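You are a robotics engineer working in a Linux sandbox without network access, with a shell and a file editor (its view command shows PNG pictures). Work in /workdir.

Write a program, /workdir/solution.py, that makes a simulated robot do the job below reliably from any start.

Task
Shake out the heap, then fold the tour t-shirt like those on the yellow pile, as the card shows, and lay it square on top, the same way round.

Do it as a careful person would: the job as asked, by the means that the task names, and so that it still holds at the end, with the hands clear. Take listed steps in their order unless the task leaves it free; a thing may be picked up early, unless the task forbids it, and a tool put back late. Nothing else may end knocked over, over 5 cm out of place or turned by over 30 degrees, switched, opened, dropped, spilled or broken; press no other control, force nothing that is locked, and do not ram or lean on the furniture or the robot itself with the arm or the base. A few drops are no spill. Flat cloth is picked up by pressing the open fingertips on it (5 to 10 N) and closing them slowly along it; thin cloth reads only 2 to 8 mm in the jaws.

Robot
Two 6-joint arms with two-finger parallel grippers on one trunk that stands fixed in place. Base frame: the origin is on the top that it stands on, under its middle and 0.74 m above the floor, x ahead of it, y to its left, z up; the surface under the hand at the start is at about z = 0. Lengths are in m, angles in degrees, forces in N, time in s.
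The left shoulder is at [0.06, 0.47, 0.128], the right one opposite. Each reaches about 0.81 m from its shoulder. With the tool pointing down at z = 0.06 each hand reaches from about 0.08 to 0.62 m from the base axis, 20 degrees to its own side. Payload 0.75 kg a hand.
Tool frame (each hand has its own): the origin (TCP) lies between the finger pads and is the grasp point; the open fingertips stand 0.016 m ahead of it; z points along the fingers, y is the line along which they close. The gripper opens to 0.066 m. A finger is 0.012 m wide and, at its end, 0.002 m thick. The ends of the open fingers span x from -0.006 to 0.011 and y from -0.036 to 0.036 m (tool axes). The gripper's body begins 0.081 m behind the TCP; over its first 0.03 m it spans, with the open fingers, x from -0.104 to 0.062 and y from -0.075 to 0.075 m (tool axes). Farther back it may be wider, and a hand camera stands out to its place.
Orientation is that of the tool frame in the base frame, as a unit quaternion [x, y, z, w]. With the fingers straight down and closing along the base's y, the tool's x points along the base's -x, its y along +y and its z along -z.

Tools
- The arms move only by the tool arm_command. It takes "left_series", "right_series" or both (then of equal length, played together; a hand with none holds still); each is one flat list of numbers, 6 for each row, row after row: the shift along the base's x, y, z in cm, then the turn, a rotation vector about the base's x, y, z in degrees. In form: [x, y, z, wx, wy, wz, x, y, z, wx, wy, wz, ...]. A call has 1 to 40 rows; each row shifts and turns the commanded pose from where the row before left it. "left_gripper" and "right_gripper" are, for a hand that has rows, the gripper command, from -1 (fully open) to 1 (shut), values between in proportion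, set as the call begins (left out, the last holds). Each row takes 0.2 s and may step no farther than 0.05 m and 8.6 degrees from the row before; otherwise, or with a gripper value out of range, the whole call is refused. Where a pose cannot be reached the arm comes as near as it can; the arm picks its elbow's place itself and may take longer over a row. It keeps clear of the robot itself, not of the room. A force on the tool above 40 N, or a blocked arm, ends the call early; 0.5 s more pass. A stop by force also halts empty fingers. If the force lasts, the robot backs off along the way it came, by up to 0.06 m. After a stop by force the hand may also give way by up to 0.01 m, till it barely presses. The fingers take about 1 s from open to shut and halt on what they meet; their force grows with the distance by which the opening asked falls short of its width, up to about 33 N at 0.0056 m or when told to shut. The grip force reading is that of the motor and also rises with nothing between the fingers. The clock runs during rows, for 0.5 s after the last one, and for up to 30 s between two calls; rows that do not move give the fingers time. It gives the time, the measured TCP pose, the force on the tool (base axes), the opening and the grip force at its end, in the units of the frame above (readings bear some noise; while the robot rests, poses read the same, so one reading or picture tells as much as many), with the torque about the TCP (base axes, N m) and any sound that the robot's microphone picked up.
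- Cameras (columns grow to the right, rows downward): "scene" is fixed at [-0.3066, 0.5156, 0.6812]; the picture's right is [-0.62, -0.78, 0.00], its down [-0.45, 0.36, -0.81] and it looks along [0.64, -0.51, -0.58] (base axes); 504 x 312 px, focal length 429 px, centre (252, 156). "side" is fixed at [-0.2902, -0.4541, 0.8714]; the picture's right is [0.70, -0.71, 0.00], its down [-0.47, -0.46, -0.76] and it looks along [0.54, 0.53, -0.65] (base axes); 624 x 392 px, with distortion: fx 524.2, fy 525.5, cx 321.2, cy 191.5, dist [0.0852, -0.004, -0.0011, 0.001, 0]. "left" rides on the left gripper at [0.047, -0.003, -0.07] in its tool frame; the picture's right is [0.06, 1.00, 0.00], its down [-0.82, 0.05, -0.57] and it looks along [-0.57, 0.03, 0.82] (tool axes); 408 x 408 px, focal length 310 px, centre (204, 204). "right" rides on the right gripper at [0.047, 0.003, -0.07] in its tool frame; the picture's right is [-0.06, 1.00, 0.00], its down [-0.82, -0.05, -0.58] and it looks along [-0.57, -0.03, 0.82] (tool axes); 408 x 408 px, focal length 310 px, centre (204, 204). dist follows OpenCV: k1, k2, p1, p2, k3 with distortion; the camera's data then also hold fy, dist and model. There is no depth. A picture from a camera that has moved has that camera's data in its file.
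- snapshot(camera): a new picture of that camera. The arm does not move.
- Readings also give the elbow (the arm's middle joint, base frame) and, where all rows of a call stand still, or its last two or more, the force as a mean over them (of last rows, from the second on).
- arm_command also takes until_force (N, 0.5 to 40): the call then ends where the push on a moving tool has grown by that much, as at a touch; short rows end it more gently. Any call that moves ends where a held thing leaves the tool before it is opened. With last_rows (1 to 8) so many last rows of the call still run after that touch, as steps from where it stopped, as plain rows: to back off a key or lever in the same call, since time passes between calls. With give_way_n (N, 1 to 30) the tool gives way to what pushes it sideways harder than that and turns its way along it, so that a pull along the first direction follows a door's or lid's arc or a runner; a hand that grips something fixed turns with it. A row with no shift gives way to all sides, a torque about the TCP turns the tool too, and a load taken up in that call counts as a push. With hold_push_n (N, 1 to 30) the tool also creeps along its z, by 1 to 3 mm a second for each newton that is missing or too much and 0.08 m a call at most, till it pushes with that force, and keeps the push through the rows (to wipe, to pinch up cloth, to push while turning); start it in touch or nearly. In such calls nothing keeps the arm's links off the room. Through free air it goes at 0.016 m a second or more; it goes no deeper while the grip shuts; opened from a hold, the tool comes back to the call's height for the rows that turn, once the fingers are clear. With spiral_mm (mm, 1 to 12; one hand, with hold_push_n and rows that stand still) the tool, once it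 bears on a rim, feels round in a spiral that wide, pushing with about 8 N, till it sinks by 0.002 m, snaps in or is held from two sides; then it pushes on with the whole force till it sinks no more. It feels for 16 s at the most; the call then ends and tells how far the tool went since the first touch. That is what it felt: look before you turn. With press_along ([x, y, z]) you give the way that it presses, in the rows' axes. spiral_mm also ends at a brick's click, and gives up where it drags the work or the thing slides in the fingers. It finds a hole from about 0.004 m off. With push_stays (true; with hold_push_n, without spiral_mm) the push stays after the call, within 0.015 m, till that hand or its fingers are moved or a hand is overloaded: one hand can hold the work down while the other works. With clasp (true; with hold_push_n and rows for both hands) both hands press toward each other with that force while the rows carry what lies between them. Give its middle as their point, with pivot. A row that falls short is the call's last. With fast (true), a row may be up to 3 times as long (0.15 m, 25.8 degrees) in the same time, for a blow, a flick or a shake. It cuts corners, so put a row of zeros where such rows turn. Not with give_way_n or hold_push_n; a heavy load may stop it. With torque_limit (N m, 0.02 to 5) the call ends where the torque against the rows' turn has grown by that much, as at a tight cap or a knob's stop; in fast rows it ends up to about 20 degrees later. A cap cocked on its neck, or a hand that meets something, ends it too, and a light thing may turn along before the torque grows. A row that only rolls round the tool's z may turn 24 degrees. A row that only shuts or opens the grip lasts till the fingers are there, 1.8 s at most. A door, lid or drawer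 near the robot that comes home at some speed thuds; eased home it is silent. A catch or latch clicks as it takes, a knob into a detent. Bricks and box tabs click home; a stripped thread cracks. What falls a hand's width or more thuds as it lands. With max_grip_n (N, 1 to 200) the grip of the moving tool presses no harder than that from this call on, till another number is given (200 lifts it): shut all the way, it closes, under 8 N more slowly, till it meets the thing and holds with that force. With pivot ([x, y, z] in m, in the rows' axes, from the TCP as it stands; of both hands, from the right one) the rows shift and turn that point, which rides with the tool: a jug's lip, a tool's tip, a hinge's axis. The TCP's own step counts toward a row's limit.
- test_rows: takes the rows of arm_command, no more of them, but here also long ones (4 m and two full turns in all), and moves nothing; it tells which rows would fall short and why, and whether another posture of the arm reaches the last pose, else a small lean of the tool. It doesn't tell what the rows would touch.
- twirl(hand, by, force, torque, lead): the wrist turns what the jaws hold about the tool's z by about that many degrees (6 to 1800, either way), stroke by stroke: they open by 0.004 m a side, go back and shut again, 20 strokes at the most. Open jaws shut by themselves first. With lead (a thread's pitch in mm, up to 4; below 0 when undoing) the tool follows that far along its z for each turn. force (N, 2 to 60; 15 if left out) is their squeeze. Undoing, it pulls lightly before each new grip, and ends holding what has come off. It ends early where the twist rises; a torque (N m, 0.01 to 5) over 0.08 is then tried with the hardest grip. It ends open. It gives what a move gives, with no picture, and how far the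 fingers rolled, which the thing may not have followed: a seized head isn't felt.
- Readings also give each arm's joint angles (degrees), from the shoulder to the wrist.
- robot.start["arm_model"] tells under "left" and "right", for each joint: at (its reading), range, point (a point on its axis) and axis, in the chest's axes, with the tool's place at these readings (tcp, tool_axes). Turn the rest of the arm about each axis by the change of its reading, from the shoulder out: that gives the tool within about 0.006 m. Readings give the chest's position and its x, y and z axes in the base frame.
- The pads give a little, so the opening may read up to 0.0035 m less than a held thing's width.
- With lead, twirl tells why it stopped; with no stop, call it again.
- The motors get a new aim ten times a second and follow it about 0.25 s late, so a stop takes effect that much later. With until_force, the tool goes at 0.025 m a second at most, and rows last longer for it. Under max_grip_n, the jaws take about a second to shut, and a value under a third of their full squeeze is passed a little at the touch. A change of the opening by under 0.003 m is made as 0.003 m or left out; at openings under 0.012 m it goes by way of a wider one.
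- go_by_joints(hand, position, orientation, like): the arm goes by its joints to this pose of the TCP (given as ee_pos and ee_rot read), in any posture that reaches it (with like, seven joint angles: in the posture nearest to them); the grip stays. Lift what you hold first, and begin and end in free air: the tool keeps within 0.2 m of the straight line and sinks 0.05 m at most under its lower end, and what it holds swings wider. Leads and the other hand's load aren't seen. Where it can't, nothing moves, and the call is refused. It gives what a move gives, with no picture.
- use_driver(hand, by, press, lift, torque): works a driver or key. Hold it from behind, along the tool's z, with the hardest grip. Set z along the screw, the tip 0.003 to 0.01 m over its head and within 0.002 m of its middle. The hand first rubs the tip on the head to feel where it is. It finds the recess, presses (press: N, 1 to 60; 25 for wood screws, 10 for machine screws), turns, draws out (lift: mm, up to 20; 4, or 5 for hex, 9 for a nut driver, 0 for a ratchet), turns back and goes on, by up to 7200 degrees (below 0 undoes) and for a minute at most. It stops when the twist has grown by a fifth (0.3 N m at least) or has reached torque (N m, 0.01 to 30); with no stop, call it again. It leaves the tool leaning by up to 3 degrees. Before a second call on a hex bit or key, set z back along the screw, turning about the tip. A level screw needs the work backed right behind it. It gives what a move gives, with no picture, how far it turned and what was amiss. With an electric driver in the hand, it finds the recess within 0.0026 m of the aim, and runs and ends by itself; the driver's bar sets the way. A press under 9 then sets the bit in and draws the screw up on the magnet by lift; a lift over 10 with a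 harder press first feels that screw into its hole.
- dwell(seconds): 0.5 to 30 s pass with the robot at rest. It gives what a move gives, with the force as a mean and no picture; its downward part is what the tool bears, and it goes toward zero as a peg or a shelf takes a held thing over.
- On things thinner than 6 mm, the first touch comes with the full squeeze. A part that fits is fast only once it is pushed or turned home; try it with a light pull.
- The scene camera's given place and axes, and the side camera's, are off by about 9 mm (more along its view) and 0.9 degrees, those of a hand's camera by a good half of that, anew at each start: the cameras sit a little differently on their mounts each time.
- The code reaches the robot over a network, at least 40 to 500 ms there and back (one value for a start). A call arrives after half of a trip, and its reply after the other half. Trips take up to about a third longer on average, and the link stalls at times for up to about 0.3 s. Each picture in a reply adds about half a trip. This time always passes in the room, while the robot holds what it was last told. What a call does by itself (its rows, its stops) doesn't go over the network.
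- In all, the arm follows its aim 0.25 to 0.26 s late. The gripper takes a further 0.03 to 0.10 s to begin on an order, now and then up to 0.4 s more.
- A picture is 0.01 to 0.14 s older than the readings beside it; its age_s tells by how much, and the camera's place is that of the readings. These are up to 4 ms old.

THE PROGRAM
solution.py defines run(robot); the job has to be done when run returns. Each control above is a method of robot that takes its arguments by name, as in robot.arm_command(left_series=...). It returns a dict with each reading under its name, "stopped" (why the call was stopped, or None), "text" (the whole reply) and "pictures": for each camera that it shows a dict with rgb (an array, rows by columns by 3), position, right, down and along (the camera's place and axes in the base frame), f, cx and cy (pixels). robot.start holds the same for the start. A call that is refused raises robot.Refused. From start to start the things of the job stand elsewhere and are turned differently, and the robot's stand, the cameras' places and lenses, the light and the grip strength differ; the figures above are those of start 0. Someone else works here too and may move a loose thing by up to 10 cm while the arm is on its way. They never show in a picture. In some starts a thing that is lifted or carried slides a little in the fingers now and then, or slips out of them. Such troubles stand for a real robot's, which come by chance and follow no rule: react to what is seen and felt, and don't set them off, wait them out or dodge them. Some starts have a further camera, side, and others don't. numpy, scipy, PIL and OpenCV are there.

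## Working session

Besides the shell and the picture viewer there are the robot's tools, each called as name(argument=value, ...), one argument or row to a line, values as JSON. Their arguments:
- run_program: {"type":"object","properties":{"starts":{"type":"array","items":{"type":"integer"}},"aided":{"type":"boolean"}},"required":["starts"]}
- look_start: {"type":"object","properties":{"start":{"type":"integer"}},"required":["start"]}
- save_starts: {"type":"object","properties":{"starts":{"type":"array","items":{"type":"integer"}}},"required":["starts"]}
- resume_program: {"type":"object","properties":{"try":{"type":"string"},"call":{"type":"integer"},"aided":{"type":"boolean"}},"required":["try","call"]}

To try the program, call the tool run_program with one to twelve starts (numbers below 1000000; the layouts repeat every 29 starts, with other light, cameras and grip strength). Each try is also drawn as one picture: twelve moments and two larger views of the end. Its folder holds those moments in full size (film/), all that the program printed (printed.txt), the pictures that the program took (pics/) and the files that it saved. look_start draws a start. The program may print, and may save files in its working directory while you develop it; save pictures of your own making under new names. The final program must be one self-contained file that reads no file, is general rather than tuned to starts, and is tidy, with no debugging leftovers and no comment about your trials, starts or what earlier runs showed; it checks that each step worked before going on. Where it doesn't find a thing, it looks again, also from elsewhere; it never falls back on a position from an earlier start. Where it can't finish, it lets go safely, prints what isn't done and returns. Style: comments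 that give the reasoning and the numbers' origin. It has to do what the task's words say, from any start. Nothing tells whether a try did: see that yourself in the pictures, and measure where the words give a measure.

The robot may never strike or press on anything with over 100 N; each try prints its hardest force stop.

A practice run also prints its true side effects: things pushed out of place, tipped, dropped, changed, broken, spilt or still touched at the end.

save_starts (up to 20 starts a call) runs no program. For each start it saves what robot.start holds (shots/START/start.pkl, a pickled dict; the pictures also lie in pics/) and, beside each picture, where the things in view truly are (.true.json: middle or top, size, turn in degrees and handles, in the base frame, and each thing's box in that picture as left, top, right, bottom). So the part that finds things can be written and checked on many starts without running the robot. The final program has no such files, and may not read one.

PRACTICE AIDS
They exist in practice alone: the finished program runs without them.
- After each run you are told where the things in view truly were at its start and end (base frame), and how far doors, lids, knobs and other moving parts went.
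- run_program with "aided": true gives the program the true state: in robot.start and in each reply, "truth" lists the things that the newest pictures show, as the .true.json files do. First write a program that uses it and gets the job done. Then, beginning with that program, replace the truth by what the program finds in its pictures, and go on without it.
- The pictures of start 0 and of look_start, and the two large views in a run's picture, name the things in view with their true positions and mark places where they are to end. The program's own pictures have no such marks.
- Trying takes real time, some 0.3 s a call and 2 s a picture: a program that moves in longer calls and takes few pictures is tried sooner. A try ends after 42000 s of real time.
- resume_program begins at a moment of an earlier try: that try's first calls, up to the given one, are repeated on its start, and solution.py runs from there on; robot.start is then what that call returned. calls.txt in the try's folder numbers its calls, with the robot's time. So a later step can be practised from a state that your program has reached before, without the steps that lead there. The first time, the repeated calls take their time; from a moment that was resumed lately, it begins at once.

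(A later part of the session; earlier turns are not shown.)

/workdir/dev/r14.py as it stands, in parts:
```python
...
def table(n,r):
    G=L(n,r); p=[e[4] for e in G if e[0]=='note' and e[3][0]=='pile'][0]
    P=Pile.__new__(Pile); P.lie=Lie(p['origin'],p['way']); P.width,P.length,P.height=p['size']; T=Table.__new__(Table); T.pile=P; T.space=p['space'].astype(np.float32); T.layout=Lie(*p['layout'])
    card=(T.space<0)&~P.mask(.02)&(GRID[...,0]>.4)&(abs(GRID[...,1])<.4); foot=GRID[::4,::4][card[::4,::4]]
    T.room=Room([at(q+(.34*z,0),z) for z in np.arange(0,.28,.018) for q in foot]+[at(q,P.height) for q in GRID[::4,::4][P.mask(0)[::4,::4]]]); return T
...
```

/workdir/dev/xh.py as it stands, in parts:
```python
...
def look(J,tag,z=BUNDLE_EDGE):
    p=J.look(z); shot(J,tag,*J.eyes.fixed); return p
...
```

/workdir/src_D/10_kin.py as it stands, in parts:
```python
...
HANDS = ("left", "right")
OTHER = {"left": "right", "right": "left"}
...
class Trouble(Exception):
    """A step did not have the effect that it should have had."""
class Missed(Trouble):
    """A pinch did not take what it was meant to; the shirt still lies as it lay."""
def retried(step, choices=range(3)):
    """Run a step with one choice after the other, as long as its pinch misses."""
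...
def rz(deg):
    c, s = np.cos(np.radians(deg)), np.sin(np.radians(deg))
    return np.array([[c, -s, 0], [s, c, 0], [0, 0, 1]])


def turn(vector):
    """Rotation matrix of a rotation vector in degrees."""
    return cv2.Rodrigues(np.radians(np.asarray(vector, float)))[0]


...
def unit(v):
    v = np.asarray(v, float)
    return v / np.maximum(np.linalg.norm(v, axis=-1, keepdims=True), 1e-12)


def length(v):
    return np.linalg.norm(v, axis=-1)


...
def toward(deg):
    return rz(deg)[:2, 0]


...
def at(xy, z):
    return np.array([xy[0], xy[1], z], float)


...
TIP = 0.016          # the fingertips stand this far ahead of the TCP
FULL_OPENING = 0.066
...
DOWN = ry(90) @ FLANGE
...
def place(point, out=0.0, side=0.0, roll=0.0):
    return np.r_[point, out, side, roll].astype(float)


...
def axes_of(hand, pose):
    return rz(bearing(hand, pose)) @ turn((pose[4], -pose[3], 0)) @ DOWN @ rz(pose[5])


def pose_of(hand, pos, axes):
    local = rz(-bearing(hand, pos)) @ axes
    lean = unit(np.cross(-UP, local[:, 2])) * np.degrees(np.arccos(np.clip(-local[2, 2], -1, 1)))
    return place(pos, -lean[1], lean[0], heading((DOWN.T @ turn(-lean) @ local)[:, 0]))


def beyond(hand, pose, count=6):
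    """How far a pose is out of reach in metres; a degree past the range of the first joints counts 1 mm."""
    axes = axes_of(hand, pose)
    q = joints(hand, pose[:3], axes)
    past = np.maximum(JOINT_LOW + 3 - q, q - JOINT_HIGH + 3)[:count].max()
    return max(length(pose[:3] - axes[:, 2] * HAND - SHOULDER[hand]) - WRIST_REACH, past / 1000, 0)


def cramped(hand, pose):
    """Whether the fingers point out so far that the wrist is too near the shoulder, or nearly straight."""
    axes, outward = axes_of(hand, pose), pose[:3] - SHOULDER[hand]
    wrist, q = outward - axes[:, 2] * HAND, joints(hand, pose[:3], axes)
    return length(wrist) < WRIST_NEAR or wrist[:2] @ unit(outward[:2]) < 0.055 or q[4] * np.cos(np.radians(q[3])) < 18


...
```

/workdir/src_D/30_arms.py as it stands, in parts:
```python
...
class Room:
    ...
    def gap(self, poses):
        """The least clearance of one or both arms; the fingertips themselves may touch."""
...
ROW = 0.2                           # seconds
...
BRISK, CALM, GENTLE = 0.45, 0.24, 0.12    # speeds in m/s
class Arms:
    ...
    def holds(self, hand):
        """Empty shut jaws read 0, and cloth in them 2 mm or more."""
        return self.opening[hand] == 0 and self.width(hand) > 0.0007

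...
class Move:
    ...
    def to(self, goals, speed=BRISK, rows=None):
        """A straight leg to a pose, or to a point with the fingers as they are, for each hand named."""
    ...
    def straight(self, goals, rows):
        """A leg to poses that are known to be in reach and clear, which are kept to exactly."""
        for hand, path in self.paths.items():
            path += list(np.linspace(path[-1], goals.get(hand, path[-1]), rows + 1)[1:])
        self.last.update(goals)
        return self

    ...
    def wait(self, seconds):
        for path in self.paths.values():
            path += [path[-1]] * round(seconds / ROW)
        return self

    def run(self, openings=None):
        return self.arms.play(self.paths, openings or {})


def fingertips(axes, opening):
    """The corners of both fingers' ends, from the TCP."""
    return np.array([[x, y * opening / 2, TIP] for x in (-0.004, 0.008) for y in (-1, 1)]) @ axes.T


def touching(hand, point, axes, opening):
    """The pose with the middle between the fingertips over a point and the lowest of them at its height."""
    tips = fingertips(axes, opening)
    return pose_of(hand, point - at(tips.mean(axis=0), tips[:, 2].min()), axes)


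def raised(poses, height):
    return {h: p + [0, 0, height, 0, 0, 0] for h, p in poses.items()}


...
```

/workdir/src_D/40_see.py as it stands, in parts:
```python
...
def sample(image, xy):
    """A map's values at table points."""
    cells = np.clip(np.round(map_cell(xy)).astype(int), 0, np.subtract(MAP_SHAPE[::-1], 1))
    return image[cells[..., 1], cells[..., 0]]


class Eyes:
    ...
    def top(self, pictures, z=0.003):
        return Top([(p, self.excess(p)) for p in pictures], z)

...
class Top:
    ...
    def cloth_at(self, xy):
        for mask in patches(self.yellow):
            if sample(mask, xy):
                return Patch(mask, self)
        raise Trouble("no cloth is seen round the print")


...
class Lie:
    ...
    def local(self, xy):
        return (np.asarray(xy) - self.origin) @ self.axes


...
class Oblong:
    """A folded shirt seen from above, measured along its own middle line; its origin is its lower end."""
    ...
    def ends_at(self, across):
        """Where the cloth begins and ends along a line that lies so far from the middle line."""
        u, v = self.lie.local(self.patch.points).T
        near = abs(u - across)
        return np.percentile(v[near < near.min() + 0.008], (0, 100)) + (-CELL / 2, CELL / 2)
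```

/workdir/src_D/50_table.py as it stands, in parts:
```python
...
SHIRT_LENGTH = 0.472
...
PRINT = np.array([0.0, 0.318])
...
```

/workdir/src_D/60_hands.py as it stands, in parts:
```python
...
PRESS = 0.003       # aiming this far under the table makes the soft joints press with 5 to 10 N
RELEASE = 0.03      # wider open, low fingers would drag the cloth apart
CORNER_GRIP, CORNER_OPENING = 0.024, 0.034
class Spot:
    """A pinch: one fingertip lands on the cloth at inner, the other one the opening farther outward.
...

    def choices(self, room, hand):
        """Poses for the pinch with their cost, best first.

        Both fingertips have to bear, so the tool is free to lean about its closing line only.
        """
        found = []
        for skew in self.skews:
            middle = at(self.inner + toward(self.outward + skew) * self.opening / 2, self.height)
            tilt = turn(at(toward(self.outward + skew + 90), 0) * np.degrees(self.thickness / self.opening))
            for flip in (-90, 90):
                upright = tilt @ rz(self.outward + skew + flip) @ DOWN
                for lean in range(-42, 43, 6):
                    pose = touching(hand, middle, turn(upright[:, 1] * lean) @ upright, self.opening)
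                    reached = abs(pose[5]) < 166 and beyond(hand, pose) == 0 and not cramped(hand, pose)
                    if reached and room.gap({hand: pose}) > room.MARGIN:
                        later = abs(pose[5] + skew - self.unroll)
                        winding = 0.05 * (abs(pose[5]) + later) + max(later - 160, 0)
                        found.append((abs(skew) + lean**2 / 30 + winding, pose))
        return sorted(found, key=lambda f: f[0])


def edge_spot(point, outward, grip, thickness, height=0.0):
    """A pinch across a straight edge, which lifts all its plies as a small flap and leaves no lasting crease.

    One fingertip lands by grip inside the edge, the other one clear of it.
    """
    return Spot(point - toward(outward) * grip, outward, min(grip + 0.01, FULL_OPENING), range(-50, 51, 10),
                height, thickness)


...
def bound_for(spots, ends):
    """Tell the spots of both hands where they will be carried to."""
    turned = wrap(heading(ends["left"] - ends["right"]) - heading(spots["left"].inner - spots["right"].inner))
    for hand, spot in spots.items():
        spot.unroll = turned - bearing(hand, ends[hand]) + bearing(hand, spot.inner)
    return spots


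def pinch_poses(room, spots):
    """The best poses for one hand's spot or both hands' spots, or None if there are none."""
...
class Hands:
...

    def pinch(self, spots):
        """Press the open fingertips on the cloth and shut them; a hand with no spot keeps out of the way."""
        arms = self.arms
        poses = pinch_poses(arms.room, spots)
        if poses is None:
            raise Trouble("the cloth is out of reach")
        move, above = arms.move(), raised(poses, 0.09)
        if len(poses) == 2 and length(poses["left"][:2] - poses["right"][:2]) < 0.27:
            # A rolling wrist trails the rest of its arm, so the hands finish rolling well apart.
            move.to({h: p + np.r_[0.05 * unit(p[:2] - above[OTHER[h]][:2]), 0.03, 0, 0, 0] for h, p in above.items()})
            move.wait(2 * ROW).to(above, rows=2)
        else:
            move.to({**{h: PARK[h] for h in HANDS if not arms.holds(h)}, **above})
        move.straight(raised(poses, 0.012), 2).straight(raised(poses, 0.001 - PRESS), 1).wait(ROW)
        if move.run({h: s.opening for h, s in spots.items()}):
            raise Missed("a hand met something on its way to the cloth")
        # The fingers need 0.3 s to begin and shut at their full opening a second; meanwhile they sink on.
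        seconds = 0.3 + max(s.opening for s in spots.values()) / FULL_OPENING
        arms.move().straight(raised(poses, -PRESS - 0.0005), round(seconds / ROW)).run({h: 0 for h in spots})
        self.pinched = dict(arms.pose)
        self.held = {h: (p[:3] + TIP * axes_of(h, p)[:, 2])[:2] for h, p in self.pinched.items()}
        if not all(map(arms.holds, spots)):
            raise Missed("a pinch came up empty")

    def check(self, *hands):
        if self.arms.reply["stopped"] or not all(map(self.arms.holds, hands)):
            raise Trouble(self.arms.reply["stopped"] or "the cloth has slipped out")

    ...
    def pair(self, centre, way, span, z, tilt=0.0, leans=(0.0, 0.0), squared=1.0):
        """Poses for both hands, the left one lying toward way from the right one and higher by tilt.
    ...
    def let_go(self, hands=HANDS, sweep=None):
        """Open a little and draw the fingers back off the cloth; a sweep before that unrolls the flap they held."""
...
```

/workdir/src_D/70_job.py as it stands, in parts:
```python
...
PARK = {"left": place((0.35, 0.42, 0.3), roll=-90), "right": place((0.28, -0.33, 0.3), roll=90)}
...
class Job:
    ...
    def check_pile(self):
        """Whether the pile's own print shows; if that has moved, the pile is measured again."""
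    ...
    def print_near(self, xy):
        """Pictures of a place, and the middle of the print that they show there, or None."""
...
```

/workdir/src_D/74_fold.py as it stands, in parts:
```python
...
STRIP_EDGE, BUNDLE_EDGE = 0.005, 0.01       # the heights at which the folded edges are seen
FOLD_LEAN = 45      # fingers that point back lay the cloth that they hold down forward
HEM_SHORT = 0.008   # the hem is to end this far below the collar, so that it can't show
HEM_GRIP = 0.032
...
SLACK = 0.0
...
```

```bash
cd /workdir; cat src/76_stack.py src/78_run.py; cat dev/xh.py dev/xe.py; cat dev/goD.py
```

```text
# ---------------------------------------------------------------- stacking

BUNDLE_U = 0.062        # the bundle is held beside the collar, so far from its middle line
BUNDLE_GRIPS = (0.04, 0.05, 0.056)
BOTH_HALVES = 0.005     # the jaws read up to 4.5 mm on the shoulder alone, and 6.5 mm or more with the hem
STACK_THICK, STACK_END, STACK_SWEEP, STACK_LEAN = 0.004, 0.03, None, 45


class Stacker:
    """Lays the folded shirt on the pile, and checks how it lies there."""

    def __init__(self, job):
        self.job, self.arms, self.hands = job, job.arms, job.hands
        self.size = None        # the bundle's length
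        self.lifted = False     # whether it has been on its way to the pile

    def lift(self, lie, edge, grip, sides, height):
        """Pinch both halves at the collar end, edge from the fold; returns the move that lifts them."""
        hands, pile, hanging = self.hands, self.job.table.pile, edge - grip
        spots = {h: edge_spot(lie.place((side * BUNDLE_U, edge)), lie.way, grip, STACK_THICK, height)
                 for h, side in zip(HANDS, sides)}
        hands.pinch(bound_for(spots, {h: pile.lie.place((side * BUNDLE_U, 0.07)) for h, side in zip(HANDS, (-1, 1))}))
        if min(map(self.arms.width, HANDS)) < BOTH_HALVES:
            raise Missed("a hand has the shoulder without the hem")
        self.lifted = True
        move = self.arms.move()
        # Going back toward the fold while rising peels the bundle off without dragging it.
        for share, z in ((1, height + 0.05), (0.65, height + 0.7 * hanging), (0.3, hanging + 0.09)):
            move.to(hands.pair(lie.place((0, share * hanging + grip / 2)), lie.way - 90 * sides[0], 2 * BUNDLE_U, z), CALM)
        return move

    def over_pile(self, v, z, lean):
        pile = self.job.table.pile
        return self.hands.pair(pile.lie.place((0, v)), pile.lie.way + 90, 2 * BUNDLE_U, pile.height + z,
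                               leans=-lean * pile.lie.axes[:, 1])

    def lay(self, move, hanging):
        """Set the hanging bundle down fold first and go on toward the pile's collar, which brings the print up."""
        # Setting the fold down a little too far back leaves the last bit to be drawn straight.
        first, last = -self.size / 2 - 0.015, hanging - self.size / 2
        move.to(self.over_pile(first, hanging + 0.04, STACK_LEAN), CALM).run()
        self.hands.check(*HANDS)
        self.hanging()
        move = self.arms.move().to(self.over_pile(first, hanging - 0.012, STACK_LEAN), rows=2)
        for made in np.linspace(0, 1, 9)[1:]:
            z = STACK_END + (hanging - 0.012 - STACK_END) * (1 - made)**0.9
            move.to(self.over_pile(first + made * (last - first), z, STACK_LEAN), rows=1)
        move.run()
        self.hands.check(*HANDS)
        self.hands.let_go(sweep=at(STACK_SWEEP[0] * self.job.table.pile.lie.axes[:, 1], STACK_SWEEP[1]) if STACK_SWEEP else None)

    def hanging(self):
        pass

    def carry(self, way, grip):
        """Take the bundle from the table to the pile."""
        bundle, pile = Oblong(self.job.look(BUNDLE_EDGE), way), self.job.table.pile
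        if abs(bundle.length - pile.length) > 0.025 + SLACK or abs(bundle.widths.max() - pile.width) > 0.02 + SLACK:
            raise Trouble("the folded shirt is not of the pile's size")
        self.size = np.mean([bundle.ends_at(side * BUNDLE_U)[1] for side in (1, -1)])
        self.job.check_pile()
        move = self.lift(bundle.lie, self.size, grip, (1, -1), 0.0)
        self.lay(move.to(self.over_pile(0.08, self.size - grip + 0.06, 0), CALM), self.size - grip)

    def misses(self):
        """The bundle's offset from the pile's middle, its thickness, and by how much it sticks out."""
        pile = self.job.table.pile
        pictures, label = self.job.print_near(pile.lie.origin)
        if label is None:
            raise Trouble("the print does not show on top")
        uv = pile.lie.local(self.job.eyes.top(pictures, (label[2] + pile.height) / 2).cloth_at(label).points)
        offset = pile.lie.local(label[:2]) - (0, self.size / 2 - SHIRT_LENGTH + PRINT[1])
        return offset, label[2] - pile.height, np.r_[-uv.min(axis=0), uv.max(axis=0)] - np.tile((pile.width / 2, pile.length / 2), 2)

    def lay_again(self, offset, grip):
        """Lift the bundle off the pile, where it lies by an offset, and lay it down anew."""
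        pile = self.job.table.pile
        self.hands.let_go()
        fold = offset - (0, self.size / 2)
        # Both fingertips have to land on the pile, or one of them would push it.
        edge = min(self.size, pile.length / 2 - 0.014 - fold[1])
        self.lay(self.lift(Lie(pile.lie.place(fold), pile.lie.way), edge, grip, (-1, 1), pile.height), edge - grip)

    def stack(self, way):
        retried(lambda grip: self.carry(way, grip), BUNDLE_GRIPS)
        for mends_left in (2, 1, 0):
            offset, thickness, out = self.misses()
            if abs(offset).max() < 0.015 and out.max() < 0.015 and thickness < 0.036:
                return
            if mends_left:
                retried(lambda grip: self.lay_again(offset, grip), BUNDLE_GRIPS)
        raise Trouble("the shirt does not lie square on the pile")
# -------------------------------------------------------------- all in turn

MOST_SECONDS = 900


def work(job):
    """Spread, fold and stack the shirt, beginning again from what is seen whenever a step fails."""
    job.survey()
    spreader, stacker, trouble = Spreader(job), Stacker(job), None
    while job.seconds() < MOST_SECONDS:
        try:
            if trouble is not None and not isinstance(trouble, Missed) or stacker.lifted:
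                trouble, lifted, stacker.lifted = None, stacker.lifted, False
                if not job.check_pile() and lifted:
                    spreader.stretch(retried(lambda _: spreader.take_back()))
            trouble, seen = None, Spread(job.look())
            if not spreader.done(seen):
                spreader.step(seen)
                continue
            folder, spreader.progress = Folder(job), []
            way = folder.fold_sides(seen.lie).way
            way = retried(lambda _: folder.fold_hem(way))
            return stacker.stack(way)
        except OutOfSight:
            raise
        except Trouble as caught:
            trouble = caught
            job.troubled(caught)
    raise Trouble("the time is up")
def mm(x): return (np.asarray(x)*1e3).round().astype(int).tolist()
class Counted(Logged):
    n=0
    def put(s,kind,a,r):
        if kind!='start': s.n+=1
        Logged.put(s,kind,a,r)
def restore(robot,path):
    D=pickle.load(open(path,'rb')); R=Counted(robot); R.n=D['n']; start=dict(robot.start); start['pictures']={k:None for k in D['errors']}; R.start=start
    if 'left_ee_pos' not in start: start.update(D['reply'])
    J=Job(R); A=J.arms; A.calibration.errors=D['errors']; J.eyes.wood=D['wood']; A.aim=D['aim']; A.opening=D['opening']; A.update_poses(); J.hands.pinched,J.hands.held=D['pinched'],D['held']
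    p=D['pile']; P=Pile.__new__(Pile); P.lie=Lie(p['origin'],p['way']); P.width,P.length,P.height=p['size']; P.label=p['label']; T=Table.__new__(Table); T.pile=P; T.space=p['space'].astype(np.float32); T.layout=Lie(*p['layout'])
    card=(T.space<0)&~P.mask(.02)&(GRID[...,0]>.4)&(abs(GRID[...,1])<.4); foot=GRID[::4,::4][card[::4,::4]]
    T.room=Room([at(q+(.34*z,0),z) for z in np.arange(0,.28,.018) for q in foot]+[at(q,P.height) for q in GRID[::4,::4][P.mask(0)[::4,::4]]]); J.table=T; A.room=T.room
    R.note('cal',fit=(0,0),errors=D['errors'],wood=D['wood']); R.note('pile',**p); J.V=D['V']; J.R=R
    def save(name):
        pickle.dump({**D,'n':R.n,'aim':A.aim,'opening':A.opening,'pinched':J.hands.pinched,'held':J.hands.held,'V':J.V,'reply':{k:v for k,v in A.reply.items() if k!='pictures'}},open(name+'.pkl','wb')); print('saved',name,R.n,'t%.0f'%R.t)
    J.save=save; return J
def shot(J,tag,*cams):
    J.eyes.snap(*cams); J.R.note('look',tag,truth=J.R.truth.get('tour t-shirt'),pose=dict(J.arms.pose),w={h:J.arms.width(h) for h in HANDS})
def look(J,tag,z=BUNDLE_EDGE):
    p=J.look(z); shot(J,tag,*J.eyes.fixed); return p
def measured(J,h):
    r=J.arms.reply; return J.arms.calibration.true_tool(h,np.array(r[h+'_ee_pos'],float),Rotation.from_quat(r[h+'_ee_rot']).as_matrix())
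class Scoop:
    def __init__(s,tip,outward,o,tau,push=0,press=.004,share=.5,skews=range(-50,51,10),height=0):
        s.tip,s.outward,s.opening,s.tau,s.push,s.press,s.share,s.skews,s.height=np.asarray(tip,float),outward,o,tau,push,press,share,skews,height; s.inner=s.tip-toward(outward)*o; s.unroll=0
    def pose(s,h,axes,w,adv,z):
        T=fingertips(axes,w); out=axes[:,1]*np.sign(axes[:2,1]@toward(s.outward)); T=T[np.argsort(-T@out)[:2]]; k=np.clip(.5+np.ptp(T[:,2])/.006,.5,1); T=T[np.argsort(T[:,2])]; T=at(k*T[0]+(1-k)*T[1],T[0,2])
        return pose_of(h,at(s.tip-unit(out[:2])*adv,s.height+z)-T,axes)
    def choices(s,room,h):
        F=[]
        for skew in s.skews:
            tilt=turn(at(toward(s.outward+skew+90),0)*s.tau)
            for flip in(-90,90):
                up=tilt@rz(s.outward+skew+flip)@DOWN
                for lean in range(-42,43,6):
                    p=s.pose(h,turn(up[:,1]*lean)@up,s.opening,0,0)
                    if abs(p[5])<166 and beyond(h,p)==0 and not cramped(h,p) and room.gap({h:p})>room.MARGIN:
                        later=abs(p[5]+skew-s.unroll); F.append((abs(skew)+lean**2/30+.05*(abs(p[5])+later)+max(later-160,0),p))
        return sorted(F,key=lambda f:f[0])
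def scoop(J,S,steps=3,pics=True):
    A,H=J.arms,J.hands; P=pinch_poses(A.room,S); X={h:axes_of(h,P[h]) for h in S}; above=raised(P,.09); m=A.move(); T0={}
    for h in S: S[h].pose(h,X[h],.05,0,0); print(h,'skew %.0f'%(wrap(2*(heading(X[h][:,1])-S[h].outward))/2),'pose',P[h].round(3),{k:round(float(v),3) for k,v in vars(S[h]).items() if k in('opening','tau','push','press','share')})
    def say(tag):
        o=[]
        for h in S:
            p,a=measured(J,h); T=p+fingertips(a,A.width(h)); k=np.argsort(-T[:,:2]@toward(S[h].outward))
            o.append('%s w%.1f out z%.1f v%.0f in z%.1f F%s'%(h[0],A.width(h)*1e3,T[k[:2],2].min()*1e3,length(T[k[:2],:2][np.argmin(T[k[:2],2])]-(T0.setdefault(h,T[k[:2],:2][np.argmin(T[k[:2],2])])))*1e3,T[k[2:],2].min()*1e3,np.round(A.reply[h+'_force']).astype(int).tolist()))
        print(' ',tag,*o,A.reply['stopped'] or '')
        if pics: shot(J,'jaw '+tag,*S)
    m.to({h:p+np.r_[.05*unit(p[:2]-above[OTHER[h]][:2]),.03,0,0,0] for h,p in above.items()}).wait(2*ROW).to(above,rows=2)
    m.straight(raised(P,.012),2).straight({h:s.pose(h,X[h],s.opening,0,-s.press) for h,s in S.items()},1).wait(ROW).run({h:s.opening for h,s in S.items()}); say('down')
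    if max(s.push for s in S.values()):
        A.move().straight({h:s.pose(h,X[h],s.opening,s.push,-s.press) for h,s in S.items()},3).run(); say('push')
    for k in range(1,steps+1):
        W={h:s.opening+(.008-s.opening)*k/steps for h,s in S.items()}
        A.move().straight({h:s.pose(h,X[h],W[h],s.push+s.share*(s.opening-W[h])*np.cos(np.radians(s.tau)),-s.press) for h,s in S.items()},1+round(max(s.opening for s in S.values())/steps/FULL_OPENING/ROW)).run(W if k<steps else {h:0 for h in S}); say('c%d'%k)
    H.pinched=dict(A.pose); H.held={h:(p[:3]+TIP*axes_of(h,p)[:,2])[:2] for h,p in H.pinched.items()}
def carry(J,lie,size,grip,lay=True):
    A,H=J.arms,J.hands; S=Stacker(J); S.size=size; hanging=size-grip; span=length(H.held['left']-H.held['right']); globals()['BUNDLE_U']=span/2; m=A.move(); S.hanging=lambda:shot(J,'hang',*J.eyes.fixed)
    for share,z in((1,.05),(.65,.7*hanging),(.3,hanging+.09)): m.to(H.pair(lie.place((0,share*hanging+(grip/2 if share<1 else .01))),lie.way-90,span,z),CALM)
    if not lay: m.run(); return shot(J,'hang',*J.eyes.fixed,*HANDS)
    S.lay(m.to(S.over_pile(.08,hanging+.06,0),CALM),hanging); end(J,S)
def end(J,S):
    try: r=S.misses(); print('off%s th%d out%s'%(mm(r[0]),r[1]*1e3,mm(r[2])))
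    except Trouble as x: print(x)
    shot(J,'end',*J.eyes.fixed)
def run(robot):
    import traceback
    cv2.setNumThreads(1); np.set_printoptions(precision=3,suppress=True,linewidth=200)
    try: experiment(restore(robot,STATE))
    except Exception: print(traceback.format_exc()[-700:])
class Meet(Scoop):
    """the outer tip lands clear of the outline and travels to the meeting point"""
    def __init__(s,meet,mask,outward,o,tau,clear=.007,lag=.012,**k):
        Scoop.__init__(s,meet,outward,o,tau,**k); s.meet,s.mask,s.clear,s.lag=np.array(meet),mask,clear,lag
    def aim(s,out):
        d=np.arange(0,.06,.001); far=d[sample(s.mask,s.meet+d[:,None]*unit(out[:2]))].max()+s.clear; s.tip=s.meet+far*unit(out[:2]); s.push=max(far+s.lag-s.share*(s.opening-.008)*np.cos(np.radians(s.tau)),0)
    def pose(s,h,axes,w,adv,z):
        s.aim(axes[:,1]*np.sign(axes[:2,1]@toward(s.outward))); return Scoop.pose(s,h,axes,w,adv,z)
def hem(J,way,short=.02):
    global HEM_SHORT
    HEM_SHORT=short; F=Folder(J); way=F.fold_hem(way); p=look(J,'hem'); b=Oblong(p,way); size=np.mean([b.ends_at(s*.062)[1] for s in(1,-1)]); t=J.R.truth.get('tour t-shirt')
    print('bundle',b.lie.origin,round(b.lie.way),mm(size),mm(b.widths[::4]),t and mm(b.lie.local(np.array(t['own_corners'][:2]+[t['neck']])[:,:2])))
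    J.V.update(b=(b.lie.origin,b.lie.way),size=size,mask=p.mask); J.save('bundle')
def bound(J,S): return bound_for(S,{h:J.table.pile.lie.place((s*.062,.07)) for h,s in zip(HANDS,(-1,1))})
class Pin:
    """the inner tip stays on the stack at a height; the outer one sweeps the table"""
    def __init__(s,meet,mask,outward,rise,most=22,clear=.011,push=.01,press=.002,skews=range(-50,51,10)):
        s.inner,s.mask,s.outward,s.rise,s.most,s.clear,s.push,s.press,s.skews=np.array(meet),mask,outward,rise,most,clear,push,press,skews; s.unroll=0; s.how={}
    def pose(s,h,how,w,push=0,z=0):
        skew,flip,lean,_=how; out=toward(s.outward+skew); up=turn(at(toward(s.outward+skew+90),0)*min(np.degrees(np.arcsin(min(s.rise/w,1))),s.most))@rz(s.outward+skew+flip)@DOWN
        return touching(h,at(s.inner+out*(w/2-push),z),turn(up[:,1]*lean)@up,w)
    def choices(s,room,h):
        F=[]; d=np.arange(0,.055,.001)
        for skew in s.skews:
            o=d[sample(s.mask,s.inner+d[:,None]*toward(s.outward+skew))].max()+s.clear
            for flip in(-90,90):
                for lean in range(-42,43,6):
                    how=(skew,flip,lean,o); P=[s.pose(h,how,w) for w in(o,.018)]; p=P[0]
                    if all(abs(p[5])<166 and beyond(h,p)==0 and not cramped(h,p) and room.gap({h:p})>room.MARGIN for p in P):
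                        later=abs(p[5]+skew-s.unroll); F.append((abs(skew)+lean**2/30+.05*(abs(p[5])+later)+max(later-160,0),p)); s.how[p.tobytes()]=how
        return sorted(F,key=lambda f:f[0])
def pin(J,S,pics=True):
    A,H=J.arms,J.hands; P=pinch_poses(A.room,S); K={h:S[h].how[P[h].tobytes()] for h in S}; O={h:K[h][3] for h in S}; above=raised(P,.09); m=A.move(); print(K)
    def say(tag):
        o=[]
        for h,s in S.items():
            p,a=measured(J,h); T=p+fingertips(a,A.width(h)); out=toward(s.outward+K[h][0]); k=np.argsort(-T[:,:2]@out)
            o.append('%s w%.1f out z%.1f v%.0f in z%.1f v%.0f F%s'%(h[0],A.width(h)*1e3,T[k[:2],2].min()*1e3,(T[k[:2],:2].mean(0)-s.inner)@out*1e3,T[k[2:],2].min()*1e3,(T[k[2:],:2].mean(0)-s.inner)@out*1e3,np.round(A.reply[h+'_force']).astype(int).tolist()))
        print(' ',tag,*o,A.reply['stopped'] or '')
        if pics: shot(J,'jaw '+tag,*S)
    m.to({h:p+np.r_[.05*unit(p[:2]-above[OTHER[h]][:2]),.03,0,0,0] for h,p in above.items()}).wait(2*ROW).to(above,rows=2)
    m.straight(raised(P,.015),2).straight({h:s.pose(h,K[h],O[h],0,-s.press) for h,s in S.items()},1).wait(ROW).straight({h:s.pose(h,K[h],O[h],s.push,-s.press) for h,s in S.items()},1).run(O); say('push')
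    m=A.move()
    for k in(1,2,3): m.straight({h:s.pose(h,K[h],O[h]+(.01-O[h])*k/3,s.push,-s.press) for h,s in S.items()},1)
    m.straight({h:m.last[h]-[0,0,.0005,0,0,0] for h in S},2).run({h:0 for h in S}); say('shut')
    H.pinched=dict(A.pose); H.held={h:(p[:3]+TIP*axes_of(h,p)[:,2])[:2] for h,p in H.pinched.items()}
STATE='/workdir/st/b15.pkl'; SLACK=.015
def experiment(J):
    lie=Lie(*J.V['b']); E=J.V['size']; M=J.V['mask']
    S={'left':Pin(lie.place((.062,E-.032)),M,lie.way,.007,press=.001),'right':Pin(lie.place((-.062,E-.032)),M,lie.way,.008,press=.003,push=.013)}
    pin(J,bound(J,S)); J.save('held'); carry(J,lie,E,.034)
A_={'HEM_SIDES':(1,-1)}; S0={'STACK_THICK':0}; SS={'STACK_SWEEP':(.025,.012)}; HI={'STACK_END':.04}; LO={'STACK_END':.022}
F_={'HEM_SHORT':-.006}
LANES={0:{**LO,**F_},28:{**A_,**LO,**SS},21:{**A_,'HEM_SWEEP':None,**HI,**F_},11:{'HEM_END':.04,**HI,**SS},8:{**A_,'HEM_END':.04,**S0,**F_},18:{'ACROSS':0,'HEM_SWEEP':(.035,.015),**S0,**SS},
 3:{**A_,'HEM_END':.022,'HEM_SWEEP':(.035,.015),**SS},1:{'HEM_END':.022,'HEM_GRIP':.026,**LO,**S0},2:{**A_,'HEM_GRIP':.026,**HI,**S0},4:{'HEM_GRIP':.038,**SS,**F_},6:{**A_,'HEM_GRIP':.038,'ACROSS':0,**LO,**F_},23:{'HEM_SWEEP':None,**HI,**SS,**F_}}
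def mm(x): return (np.asarray(x)*1e3).round().astype(int).tolist()
def after(cls,name,fn,before=None):
    f=getattr(cls,name)
    def w(s,*a,**k):
        if before: before(s,*a)
        r=f(s,*a,**k)
        if fn: fn(s,r,*a)
        return r
    setattr(cls,name,w)
def watch(J,R):
    """notes and extra pictures"""
    H,A,E=J.hands,J.arms,J.eyes; pinch,let_go=H.pinch,H.let_go; J.stage='spread'; J.why=0; tr=lambda:R.truth.get('tour t-shirt')
    def stage(n): return lambda *a:setattr(J,'stage',n if isinstance(n,str) else n(*a))
    def pinch2(spots):
        if J.why: R.note('say',J.why); J.why=0
        R.note('spots',spots={h:vars(s) for h,s in spots.items()})
        try: pinch(spots)
        finally: R.note('pinch',w={h:A.width(h) for h in spots},pose=dict(A.pose))
        if J.stage in('hem','stack','mend'): E.snap(*spots)
    def let_go2(hs=HANDS,sweep=None):
        if any(A.holds(h) for h in HANDS):
            R.note('release',w={h:A.width(h) for h in HANDS},pose=dict(A.pose))
            if J.stage in('hem','stack','mend'): E.snap(*HANDS,*E.fixed)
        let_go(hs,sweep)
    H.pinch,H.let_go=pinch2,let_go2
    def looked(s,r,*a):
        if J.fresh:
            if J.stage!='spread': E.snap(*E.fixed)
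            R.note('look',J.stage,truth=tr())
    after(Job,'look',looked,lambda s,*a:setattr(J,'fresh',J.last_look[0] is not A.reply))
    after(Job,'look_past_right_hand',lambda *a:R.note('look','keep',truth=tr()))
    def surveyed(*a):
        p=J.table.pile; R.note('cal',fit=J.fit,errors=A.calibration.errors,wood=E.wood)
        R.note('pile',origin=p.lie.origin,way=p.lie.way,size=(p.width,p.length,p.height),label=p.label,layout=(J.table.layout.origin,J.table.layout.way),truth=dict(R.truth),space=J.table.space.astype(np.float16))
    after(Job,'survey',surveyed)
    after(Job,'print_near',lambda s,r,*a:R.note('label',label=r[1],n=len(r[0])))
    after(Job,'check_pile',lambda s,r:R.note('say','pile%d'%r))
    after(Job,'troubled',lambda s,r,x:(R.note('trouble',text=str(x)),setattr(J,'stage','spread')))
    after(Spread,'__init__',lambda s,*a:R.note('spread',matched=s.matched,rec=s.recognised,up=s.face_up,lie=(s.lie.origin,s.lie.way),area=area(s.patch.mask),showing=s.showing,flat=s.flat()))
    after(Oblong,'__init__',lambda s,*a:(R.note('lie',lie=(s.lie.origin,s.lie.way),size=s.length,widths=s.widths),R.note('say','O%d%s'%(s.length*1e3,mm(s.widths[::4])))))
    for k in('by_a_side','by_a_sleeve','by_a_tip','take_back'): after(Spreader,k,None,lambda *a,k=k:setattr(J,'why',k[5:]))
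    after(Spreader,'trail',lambda s,r,*a:(R.note('look','trail',truth=tr(),held=s.laid[0]),R.note('say','%d'%(1e3*length(r.inner-s.laid[0])))))
    after(Folder,'fold_side',stage(lambda s,r,g,side:'side%d'%side))
    after(Folder,'strip',stage('hem'))
    after(Folder,'collar_found',lambda s,r,st,g:(R.note('look','drag',truth=tr(),pose=dict(A.pose),collar=r,guess=g.origin),R.note('say','c%s'%mm(g.local(r)))))
    after(Stacker,'lift',None,stage(lambda s,*a:'mend' if a[-1] else 'stack'))
    after(Stacker,'hanging',lambda *a:(E.snap(*E.fixed),R.note('look','hang',truth=tr(),pose=dict(A.pose),w={h:A.width(h) for h in HANDS})))
    f=Stacker.misses
    def misses(s):
        try: r=f(s)
        finally: E.snap(*E.fixed); R.note('look','end',truth=tr(),all=dict(R.truth))
        R.note('say','off%s th%d out%s'%(mm(r[0]),r[1]*1e3,mm(r[2]))); s.n=getattr(s,'n',0)+1
        return (r[0],1,r[2]) if s.n==1 and FORCE else r
    Stacker.misses=misses
    def step(s,seen):
        if R.t>TMAX: raise TimeoutError('tmax')
    after(Spreader,'step',None,step)
FORCE,TMAX,SLACK=True,250,.015
def job(R):
    J=Job(R); watch(J,R)
    try: work(J); R.note('say','DONE')
    except (Trouble,TimeoutError) as x: R.note('say','END '+str(x))
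def run(robot):
    import traceback
    cv2.setNumThreads(1)
    R=Logged(robot); R.until=time.time()+140*60; V=LANES.get(int(os.getcwd().split('start')[-1].split('_')[0]),{}); globals().update(V); R.note('variant',V=V)
    try: job(R)
    except Exception: R.note('error',text=traceback.format_exc())
```

```bash
cd /workdir; python3 - <<'EOF'
import re
p='src/60_hands.py'; s=open(p).read()
old=s[s.index('    def choices(self, room, hand):'):s.index('def edge_spot(')]
new='''    def landing(self, hand, axes, outward):
        """The pose in which the open fingers just touch."""
        return touching(hand, at(self.inner + outward * self.opening / 2, self.height), axes, self.opening)

    def closing(self, hand, pose):
        """The steps from landing to holding, each a pose, an opening and a time."""
        # The fingers need 0.3 s to begin and shut at their full opening a second; meanwhile they sink on.
        return [(raised(pose, -PRESS - 0.0005), 0.0, 0.3 + self.opening / FULL_OPENING)]

    def choices(self, room, hand):
        """Poses for the pinch with their cost, best first.

        The fingertips' heights are set, so the tool is free to lean about its closing line only.
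        """
        found = []
        for skew in self.skews:
            tilt = turn(at(toward(self.outward + skew + 90), 0) * np.degrees(self.thickness / self.opening))
            for flip in (-90, 90):
                upright = tilt @ rz(self.outward + skew + flip) @ DOWN
                for lean in range(-42, 43, 6):
                    pose = self.landing(hand, turn(upright[:, 1] * lean) @ upright, toward(self.outward + skew))
                    reached = abs(pose[5]) < 166 and beyond(hand, pose) == 0 and not cramped(hand, pose)
                    if reached and room.gap({hand: pose}) > room.MARGIN:
                        later = abs(pose[5] + skew - self.unroll)
                        winding = 0.05 * (abs(pose[5]) + later) + max(later - 160, 0)
                        found.append((abs(skew) + lean**2 / 30 + winding, pose))
        return sorted(found, key=lambda f: f[0])


class Scoop(Spot):
    """A pinch that takes loose plies together, of which a level pinch would drag only the top one.

    The tool is tilted by 20 degrees, so that the outer fingertip alone bears. That one lands
    on the table beside the patch and slides in to the point inner, where the other one meets it.
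    """

    def __init__(self, inner, outward, patch):
        super().__init__(inner, outward, 0.06, range(-50, 51, 10), thickness=0.021)
        self.patch = patch

    def sliding(self, hand, axes, opening, away):
        """The pose with the outer fingertip on the table, so far from where the fingertips meet."""
        tips = fingertips(axes, opening)
        outer = tips[np.argsort(tips[:, :2] @ toward(self.outward))[2:]] if opening > 0.03 else None
        side = np.sign(axes[:2, 1] @ toward(self.outward))
        outer = tips[side * tips @ axes[:, 1] > 0]
        bearing_at = np.average(outer[:, :2], axis=0, weights=np.exp(-outer[:, 2] / 0.003))
        return pose_of(hand, at(self.inner + side * unit(axes[:2, 1]) * away - bearing_at, -outer[:, 2].min()), axes)

    def landing(self, hand, axes, outward):
        away = np.arange(0, 0.08, 0.001)
        covered = sample(self.patch.mask, self.inner + away[:, None] * outward)
        return self.sliding(hand, axes, self.opening, np.max(away[covered], initial=0) + 0.007)

    def closing(self, hand, pose):
        """The hand sinks step by step as the jaws close, or the fingertip would leave the table."""
        return [(raised(self.sliding(hand, axes_of(hand, pose), w, 0.47 * (w - 0.008) - LAG), -SCOOP_PRESS[hand]),
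                 w if w > 0.01 else 0.0, 0.6) for w in np.linspace(self.opening, 0.008, 4)]


SCOOP_PRESS = {"left": 0.002, "right": 0.002}


'''
new=new.replace("        outer = tips[np.argsort(tips[:, :2] @ toward(self.outward))[2:]] if opening > 0.03 else None\n","")
s=s.replace(old,new)
s=s.replace("RELEASE = 0.03 ","LAG = 0.012         # a fingertip that is pressed down trails its aim by about so much\nRELEASE = 0.03 ")
old=s[s.index('    def pinch(self, spots):'):s.index('    def check(self, *hands):')]
new='''    def land(self, spots):
        """Press the open fingertips on their spots; a hand with no spot keeps out of the way."""
        arms = self.arms
        poses = pinch_poses(arms.room, spots)
        if poses is None:
            raise Trouble("the cloth is out of reach")

        def higher(height):
            return {h: raised(p, height) for h, p in poses.items()}

        move, above = arms.move(), higher(0.09)
        if len(poses) == 2 and length(poses["left"][:2] - poses["right"][:2]) < 0.27:
            # A rolling wrist trails the rest of its arm, so the hands finish rolling well apart.
            move.to({h: p + np.r_[0.05 * unit(p[:2] - above[OTHER[h]][:2]), 0.03, 0, 0, 0] for h, p in above.items()})
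            move.wait(2 * ROW).to(above, rows=2)
        else:
            move.to({**{h: PARK[h] for h in HANDS if not arms.holds(h)}, **above})
        move.straight(higher(0.012), 2).straight(higher(0.001 - PRESS), 1).wait(ROW)
        if move.run({h: s.opening for h, s in spots.items()}):
            raise Missed("a hand met something on its way to the cloth")
        return poses

    def pinch(self, spots):
        arms, landed = self.arms, self.land(spots)
        for step in zip(*(s.closing(h, landed[h]) for h, s in spots.items())):
            poses, openings, seconds = zip(*step)
            arms.move().straight(dict(zip(spots, poses)), round(max(seconds) / ROW)).run(dict(zip(spots, openings)))
        self.pinched = dict(arms.pose)
        self.held = {h: (p[:3] + TIP * axes_of(h, p)[:, 2])[:2] for h, p in self.pinched.items()}
        if not all(map(arms.holds, spots)):
            raise Missed("a pinch came up empty")

    def stroke(self, hand, spot, shift):
        """Press the open fingertips on the cloth and draw its top ply along."""
        self.land({hand: spot})
        way = at(shift + LAG / 2 * unit(shift), 0)
        self.arms.move().straight({hand: self.arms.pose[hand] + np.r_[way, 0, 0, 0]}, 4).wait(ROW).run()

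'''
s=s.replace(old,new); open(p,'w').write(s)

p='src/30_arms.py'; s=open(p).read()
s=s.replace('''def raised(poses, height):
    return {h: p + [0, 0, height, 0, 0, 0] for h, p in poses.items()}''','''def raised(pose, height):
    return pose + [0, 0, height, 0, 0, 0]''')
open(p,'w').write(s)

open('src/76_stack.py','w').write('''# ---------------------------------------------------------------- stacking

BUNDLE_U = 0.062        # the bundle is held beside the collar, so far from its middle line
BUNDLE_GRIPS = (0.026, 0.034, 0.04)
BOTH_HALVES = 0.005     # the jaws read up to 4.5 mm on one half of the bundle, and 6 mm or more on both
STACK_END, STACK_BACK, STROKE_HEIGHT = 0.03, 0.008, 0.01


class Stacker:
    """Lays the folded shirt on the pile, and checks how it lies there."""

    def __init__(self, job):
        self.job, self.arms, self.hands = job, job.arms, job.hands
        self.lifted = False     # whether the shirt has been on its way to the pile

    def lift(self, bundle, size, grip):
        """Pinch both halves at the collar end, size from the fold; returns the move that lifts them."""
        hands, pile, lie, hanging = self.hands, self.job.table.pile, bundle.lie, size - grip
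        spots = {h: Scoop(lie.place((side * BUNDLE_U, hanging)), lie.way, bundle.patch) for h, side in zip(HANDS, (1, -1))}
        hands.pinch(bound_for(spots, {h: pile.lie.place((side * BUNDLE_U, 0.07)) for h, side in zip(HANDS, (-1, 1))}))
        if min(map(self.arms.width, HANDS)) < BOTH_HALVES:
            raise Missed("a hand has only one half of the bundle")
        self.lifted = True
        move = self.arms.move()
        # Going back toward the fold while rising peels the bundle off without dragging it.
        for share, z in ((1, 0.05), (0.7, 0.7 * hanging), (0.35, hanging + 0.09)):
            move.to(hands.pair(lie.place((0, share * hanging)), lie.way - 90, 2 * BUNDLE_U, z), CALM)
        return move

    def over_pile(self, v, z, lean=FOLD_LEAN):
        pile = self.job.table.pile
        return self.hands.pair(pile.lie.place((0, v)), pile.lie.way + 90, 2 * BUNDLE_U, pile.height + z,
                               leans=-lean * pile.lie.axes[:, 1])

    def lay(self, move, size, hanging):
        """Set the hanging bundle down fold first and go on toward the pile's collar, which brings the print up."""
        # Setting the fold down a little too far back leaves the last bit to be drawn straight.
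        first, last = -size / 2 - 0.015 - STACK_BACK, hanging - size / 2 - STACK_BACK
        move.to(self.over_pile(0.08, hanging + 0.06, 0), CALM).to(self.over_pile(first, hanging + 0.04), CALM).run()
        self.hands.check(*HANDS)
        self.hanging()
        move = self.arms.move().to(self.over_pile(first, hanging - 0.012), rows=2)
        for made in np.linspace(0, 1, 9)[1:]:
            z = STACK_END + (hanging - 0.012 - STACK_END) * (1 - made)**0.9
            move.to(self.over_pile(first + made * (last - first), z), rows=1)
        move.run()
        self.hands.check(*HANDS)
        self.hands.let_go()

    def hanging(self):
        pass

    def carry(self, way, grip):
        """Take the bundle from the table to the pile."""
        bundle, pile = Oblong(self.job.look(BUNDLE_EDGE), way), self.job.table.pile
        if abs(bundle.length - pile.length) > 0.025 + SLACK or abs(bundle.widths.max() - pile.width) > 0.02 + SLACK:
            raise Trouble("the folded shirt is not of the pile's size")
        size = np.mean([bundle.ends_at(side * BUNDLE_U)[1] for side in (1, -1)])
        self.job.check_pile()
        self.lay(self.lift(bundle, size, grip), size, size - grip - 0.006)

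    def misses(self):
        """How far the print is from that of the pile, how much higher, and how far each side stands out."""
        pile = self.job.table.pile
        pictures, label = self.job.print_near(pile.lie.origin)
        if label is None:
            raise Trouble("the print does not show on top")
        uv = pile.lie.local(self.job.eyes.top(pictures, (label[2] + pile.height) / 2).cloth_at(label).points)
        offset = pile.lie.local(label[:2]) - (0, pile.length / 2 - SHIRT_LENGTH + PRINT[1])
        return offset, label[2] - pile.height, np.r_[-uv.min(axis=0), uv.max(axis=0)] - np.tile((pile.width / 2, pile.length / 2), 2)

    def draw_forward(self, offset, by):
        """The scoop holds the hem deeper than the collar, so the upper half lands short: stroke it forward."""
        pile = self.job.table.pile
        inner = pile.lie.place(offset + (FULL_OPENING / 2, pile.length / 2 - 0.055))
        spot = Spot(inner, pile.lie.way + 90, FULL_OPENING, (0,), pile.height + STROKE_HEIGHT)
        self.hands.stroke("right", spot, by * pile.lie.axes[:, 1])

    def stack(self, way):
        retried(lambda grip: self.carry(way, grip), BUNDLE_GRIPS)
        for strokes_left in (2, 1, 0):
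            offset, thickness, out = self.misses()
            short = np.clip(out[3] - 0.004, 0, 0.01) - offset[1]
            if short < 0.007 or not strokes_left:
                break
            self.draw_forward(offset, short)
        if abs(offset).max() > 0.018 or out.max() > 0.018 or thickness > 0.036:
            raise Trouble("the shirt does not lie square on the pile")
''')
EOF
sed -i 's/^HEM_SHORT = 0.008 /HEM_SHORT = -0.008 /' src/74_fold.py; grep -n "raised(" src/*.py; cat dev/build.py dev/xt.py dev/xv.py; cat dev/logged.py; cat runs/015_start21/printed.txt
```

```text
src/30_arms.py:182:def raised(pose, height):
src/60_hands.py:28:        return [(raised(pose, -PRESS - 0.0005), 0.0, 0.3 + self.opening / FULL_OPENING)]
src/60_hands.py:76:        return [(raised(self.sliding(hand, axes_of(hand, pose), w, 0.47 * (w - 0.008) - LAG), -SCOOP_PRESS[hand]),
src/60_hands.py:142:            return {h: raised(p, height) for h, p in poses.items()}
# usage: build.py runfile  -> solution.py (dev build)
import glob,sys
s=''.join(open(f).read()+'\n\n' for f in sorted(glob.glob('/workdir/src/[1-8]*.py')))
s+=open('/workdir/dev/logged.py').read()+''.join(open('/workdir/dev/'+f).read() for f in sys.argv[1:])
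s='import os\nos.environ.setdefault("OPENBLAS_NUM_THREADS","1")\n'+s
open('/workdir/solution.py','w').write(s); compile(s,'s','exec')
# xt.py: the experiment on the stand-in (checks the code only)
from ex import *
import lib
exec(open('xh.py').read()+open('xe.py').read(),vars(lib)); os.makedirs('/tmp/x',exist_ok=True); os.chdir('/tmp/x')
F=Fake(21,0,aided=False,flat=((.27,-.05),90,1)); J=fastjob(F); L=J.table.layout; F.c.flat(L.origin,L.way,-1); F.c.run(20); D=Folder(J); D.fold_sides(Spread(J.look()).lie); lib.SLACK=.06; J.look()
S=pickle.load(open(lib.STATE,'rb')); S.update(aim=J.arms.aim,opening=J.arms.opening,errors=J.arms.calibration.errors,wood=J.eyes.wood); pickle.dump(S,open('/tmp/x/s.pkl','wb')); F.start=J.arms.reply
lib.STATE='/tmp/x/s.pkl'; lib.run(F); print(F.warn)
# xv.py run : jaws during the pinch (hand cameras; outer finger on the right), the bundle and the end
from r5 import *
r=sys.argv[1]; n=lanes(r)[0]; G=L(n,r); ims=[]
def gam(im): im=im[...,::-1].astype(np.float32); return (255*(im/im.max())**.7).astype(np.uint8)
for s,e in zip(stages(n,r),[e for e in G if e[0]=='note' and e[3][0]=='look']):
    tag=s['stage']
    if tag.startswith('jaw'):
        for p in s['P']:
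            if p.name in HANDS:
                im=cv2.resize(gam(p.rgb[60:360,54:354]),(400,400),interpolation=cv2.INTER_CUBIC)
                if tag!='jaw lay' and axes_of(p.name,e[4]['pose'][p.name])[1,1]<0: im=im[:,::-1].copy()
                cv2.putText(im,'%s %s w%.1f'%(p.name[0],tag[4:],e[4]['w'][p.name]*1e3),(2,16),0,.55,(255,255,255),2); ims.append(im)
    elif tag in('hem','bundle','end'):
        c=np.array(s['tr']['centre']); im,q=topview(s,(c[0]+.16,c[1]+.16,c[0]-.16,c[1]-.16),.0008,.06 if tag=='end' else .015); ims.append(im)
    if tag in('end','lift'):
        c=np.array(s['tr']['centre'])
        for p in s['P']:
            if p.name=='scene':
                u=p.project(c); k=.17*p.lens[0,0]/length(c-p.pos); ims.append(gam(cv2.getRectSubPix(p.rgb,(int(2*k),int(2*k)),tuple(map(float,u)))))
    if tag=='end':
        p=[e[4] for e in G if e[0]=='note' and e[3][0]=='pile'][0]; l=Lie(p['origin'],p['way']); t=s['tr']; f=lambda x:np.c_[l.local(np.array(x)[:,:2]),np.array(x)[:,2]-.041].__mul__(1e3).round().astype(int).tolist()
        print('corners',f(t['corners']),'hem',f(t['own_corners'][:2]),'neck',f([t['neck']]),'top',round(t['top_z']*1e3-41))
ims=[cv2.resize(o,(400,400),interpolation=cv2.INTER_CUBIC) for o in ims]; W=min(len(ims),4 if len(ims)!=6 else 3); ims+=[ims[0]*0]*(-len(ims)%W)
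cv2.imwrite('/workdir/view/a.jpg',np.vstack([np.hstack(ims[i:i+W]) for i in range(0,len(ims),W)]))
import os,pickle,time
class Logged:
    """Wraps the robot: every call goes to log.pkl (a stream of pickles)."""
    def __init__(s,robot,path='log.pkl'):
        s.r=robot; s.start=robot.start; s.Refused=robot.Refused; s.f=open(path,'wb'); s.truth={}; s.t=0; s.until=1e18; s.put('start',{},robot.start)
    def put(s,kind,args,r):
        s.t=r.get('time_s',s.t); r=dict(r)
        for t in r.get('truth') or []:
            k=t['name']
            if not(k.startswith('folded') and t['centre'][2]<.02): s.truth[k]=t
        r['pictures']={k:{**p,'rgb':cv2.imencode('.jpg',np.ascontiguousarray(p['rgb']),[1,98,cv2.IMWRITE_JPEG_SAMPLING_FACTOR,cv2.IMWRITE_JPEG_SAMPLING_FACTOR_444])[1]} for k,p in (r.get('pictures') or {}).items()}
        pickle.dump((kind,s.t,time.time(),args,r),s.f); s.f.flush()
    def note(s,*a,**k):
        pickle.dump(('note',s.t,time.time(),a,k),s.f); s.f.flush()
    def __getattr__(s,name):
        fn=getattr(s.r,name)
        def call(**k):
            if time.time()>s.until: raise TimeoutError('wall')
            r=fn(**k); s.put(name,k,r); return r
        return call
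def read_log(path):
    f=open(path,'rb'); o=[]
    while True:
        try: e=pickle.load(f)
        except Exception: return o
        if e[0]!='note':
            for p in e[4]['pictures'].values(): p['rgb']=cv2.imdecode(p['rgb'],1)
        o.append(e)
bundle [ 0.335 -0.097] 95 235 [200, 205, 211] [[16, 216], [-33, 221], [3, 220]]
saved bundle 111 t196
left skew 0 pose [  0.375   0.12    0.025  16.03  -11.96  126.727] {'opening': 0.06, 'tau': 20.0, 'push': 0.015, 'press': 0.001, 'share': 0.5}
right skew 30 pose [  0.245   0.115   0.027  13.436 -32.893  31.728] {'opening': 0.06, 'tau': 20.0, 'push': 0.024, 'press': 0.003, 'share': 0.5}
  down l w59.7 out z3.2 v0 in z23.9 F[0, 0, 10] r w58.4 out z3.9 v0 in z24.5 F[-2, 0, 9] 
  push l w59.7 out z3.1 v7 in z23.8 F[-3, 4, 11] r w60.1 out z3.8 v6 in z23.8 F[-1, 12, 7] 
  c1 l w42.5 out z3.0 v17 in z17.6 F[-3, 4, 10] r w41.0 out z3.5 v18 in z17.4 F[-4, 0, 5] 
  c2 l w23.3 out z3.0 v29 in z11.1 F[0, 2, 11] r w25.0 out z3.4 v28 in z12.1 F[-3, -1, 10] 
  c3 l w7.9 out z6.1 v39 in z8.9 F[1, 1, 9] r w6.2 out z12.3 v42 in z6.4 F[-3, -3, 8] 
saved held 126 t210
off[4, -6] th33 out[1, -3, 7, 13]
```

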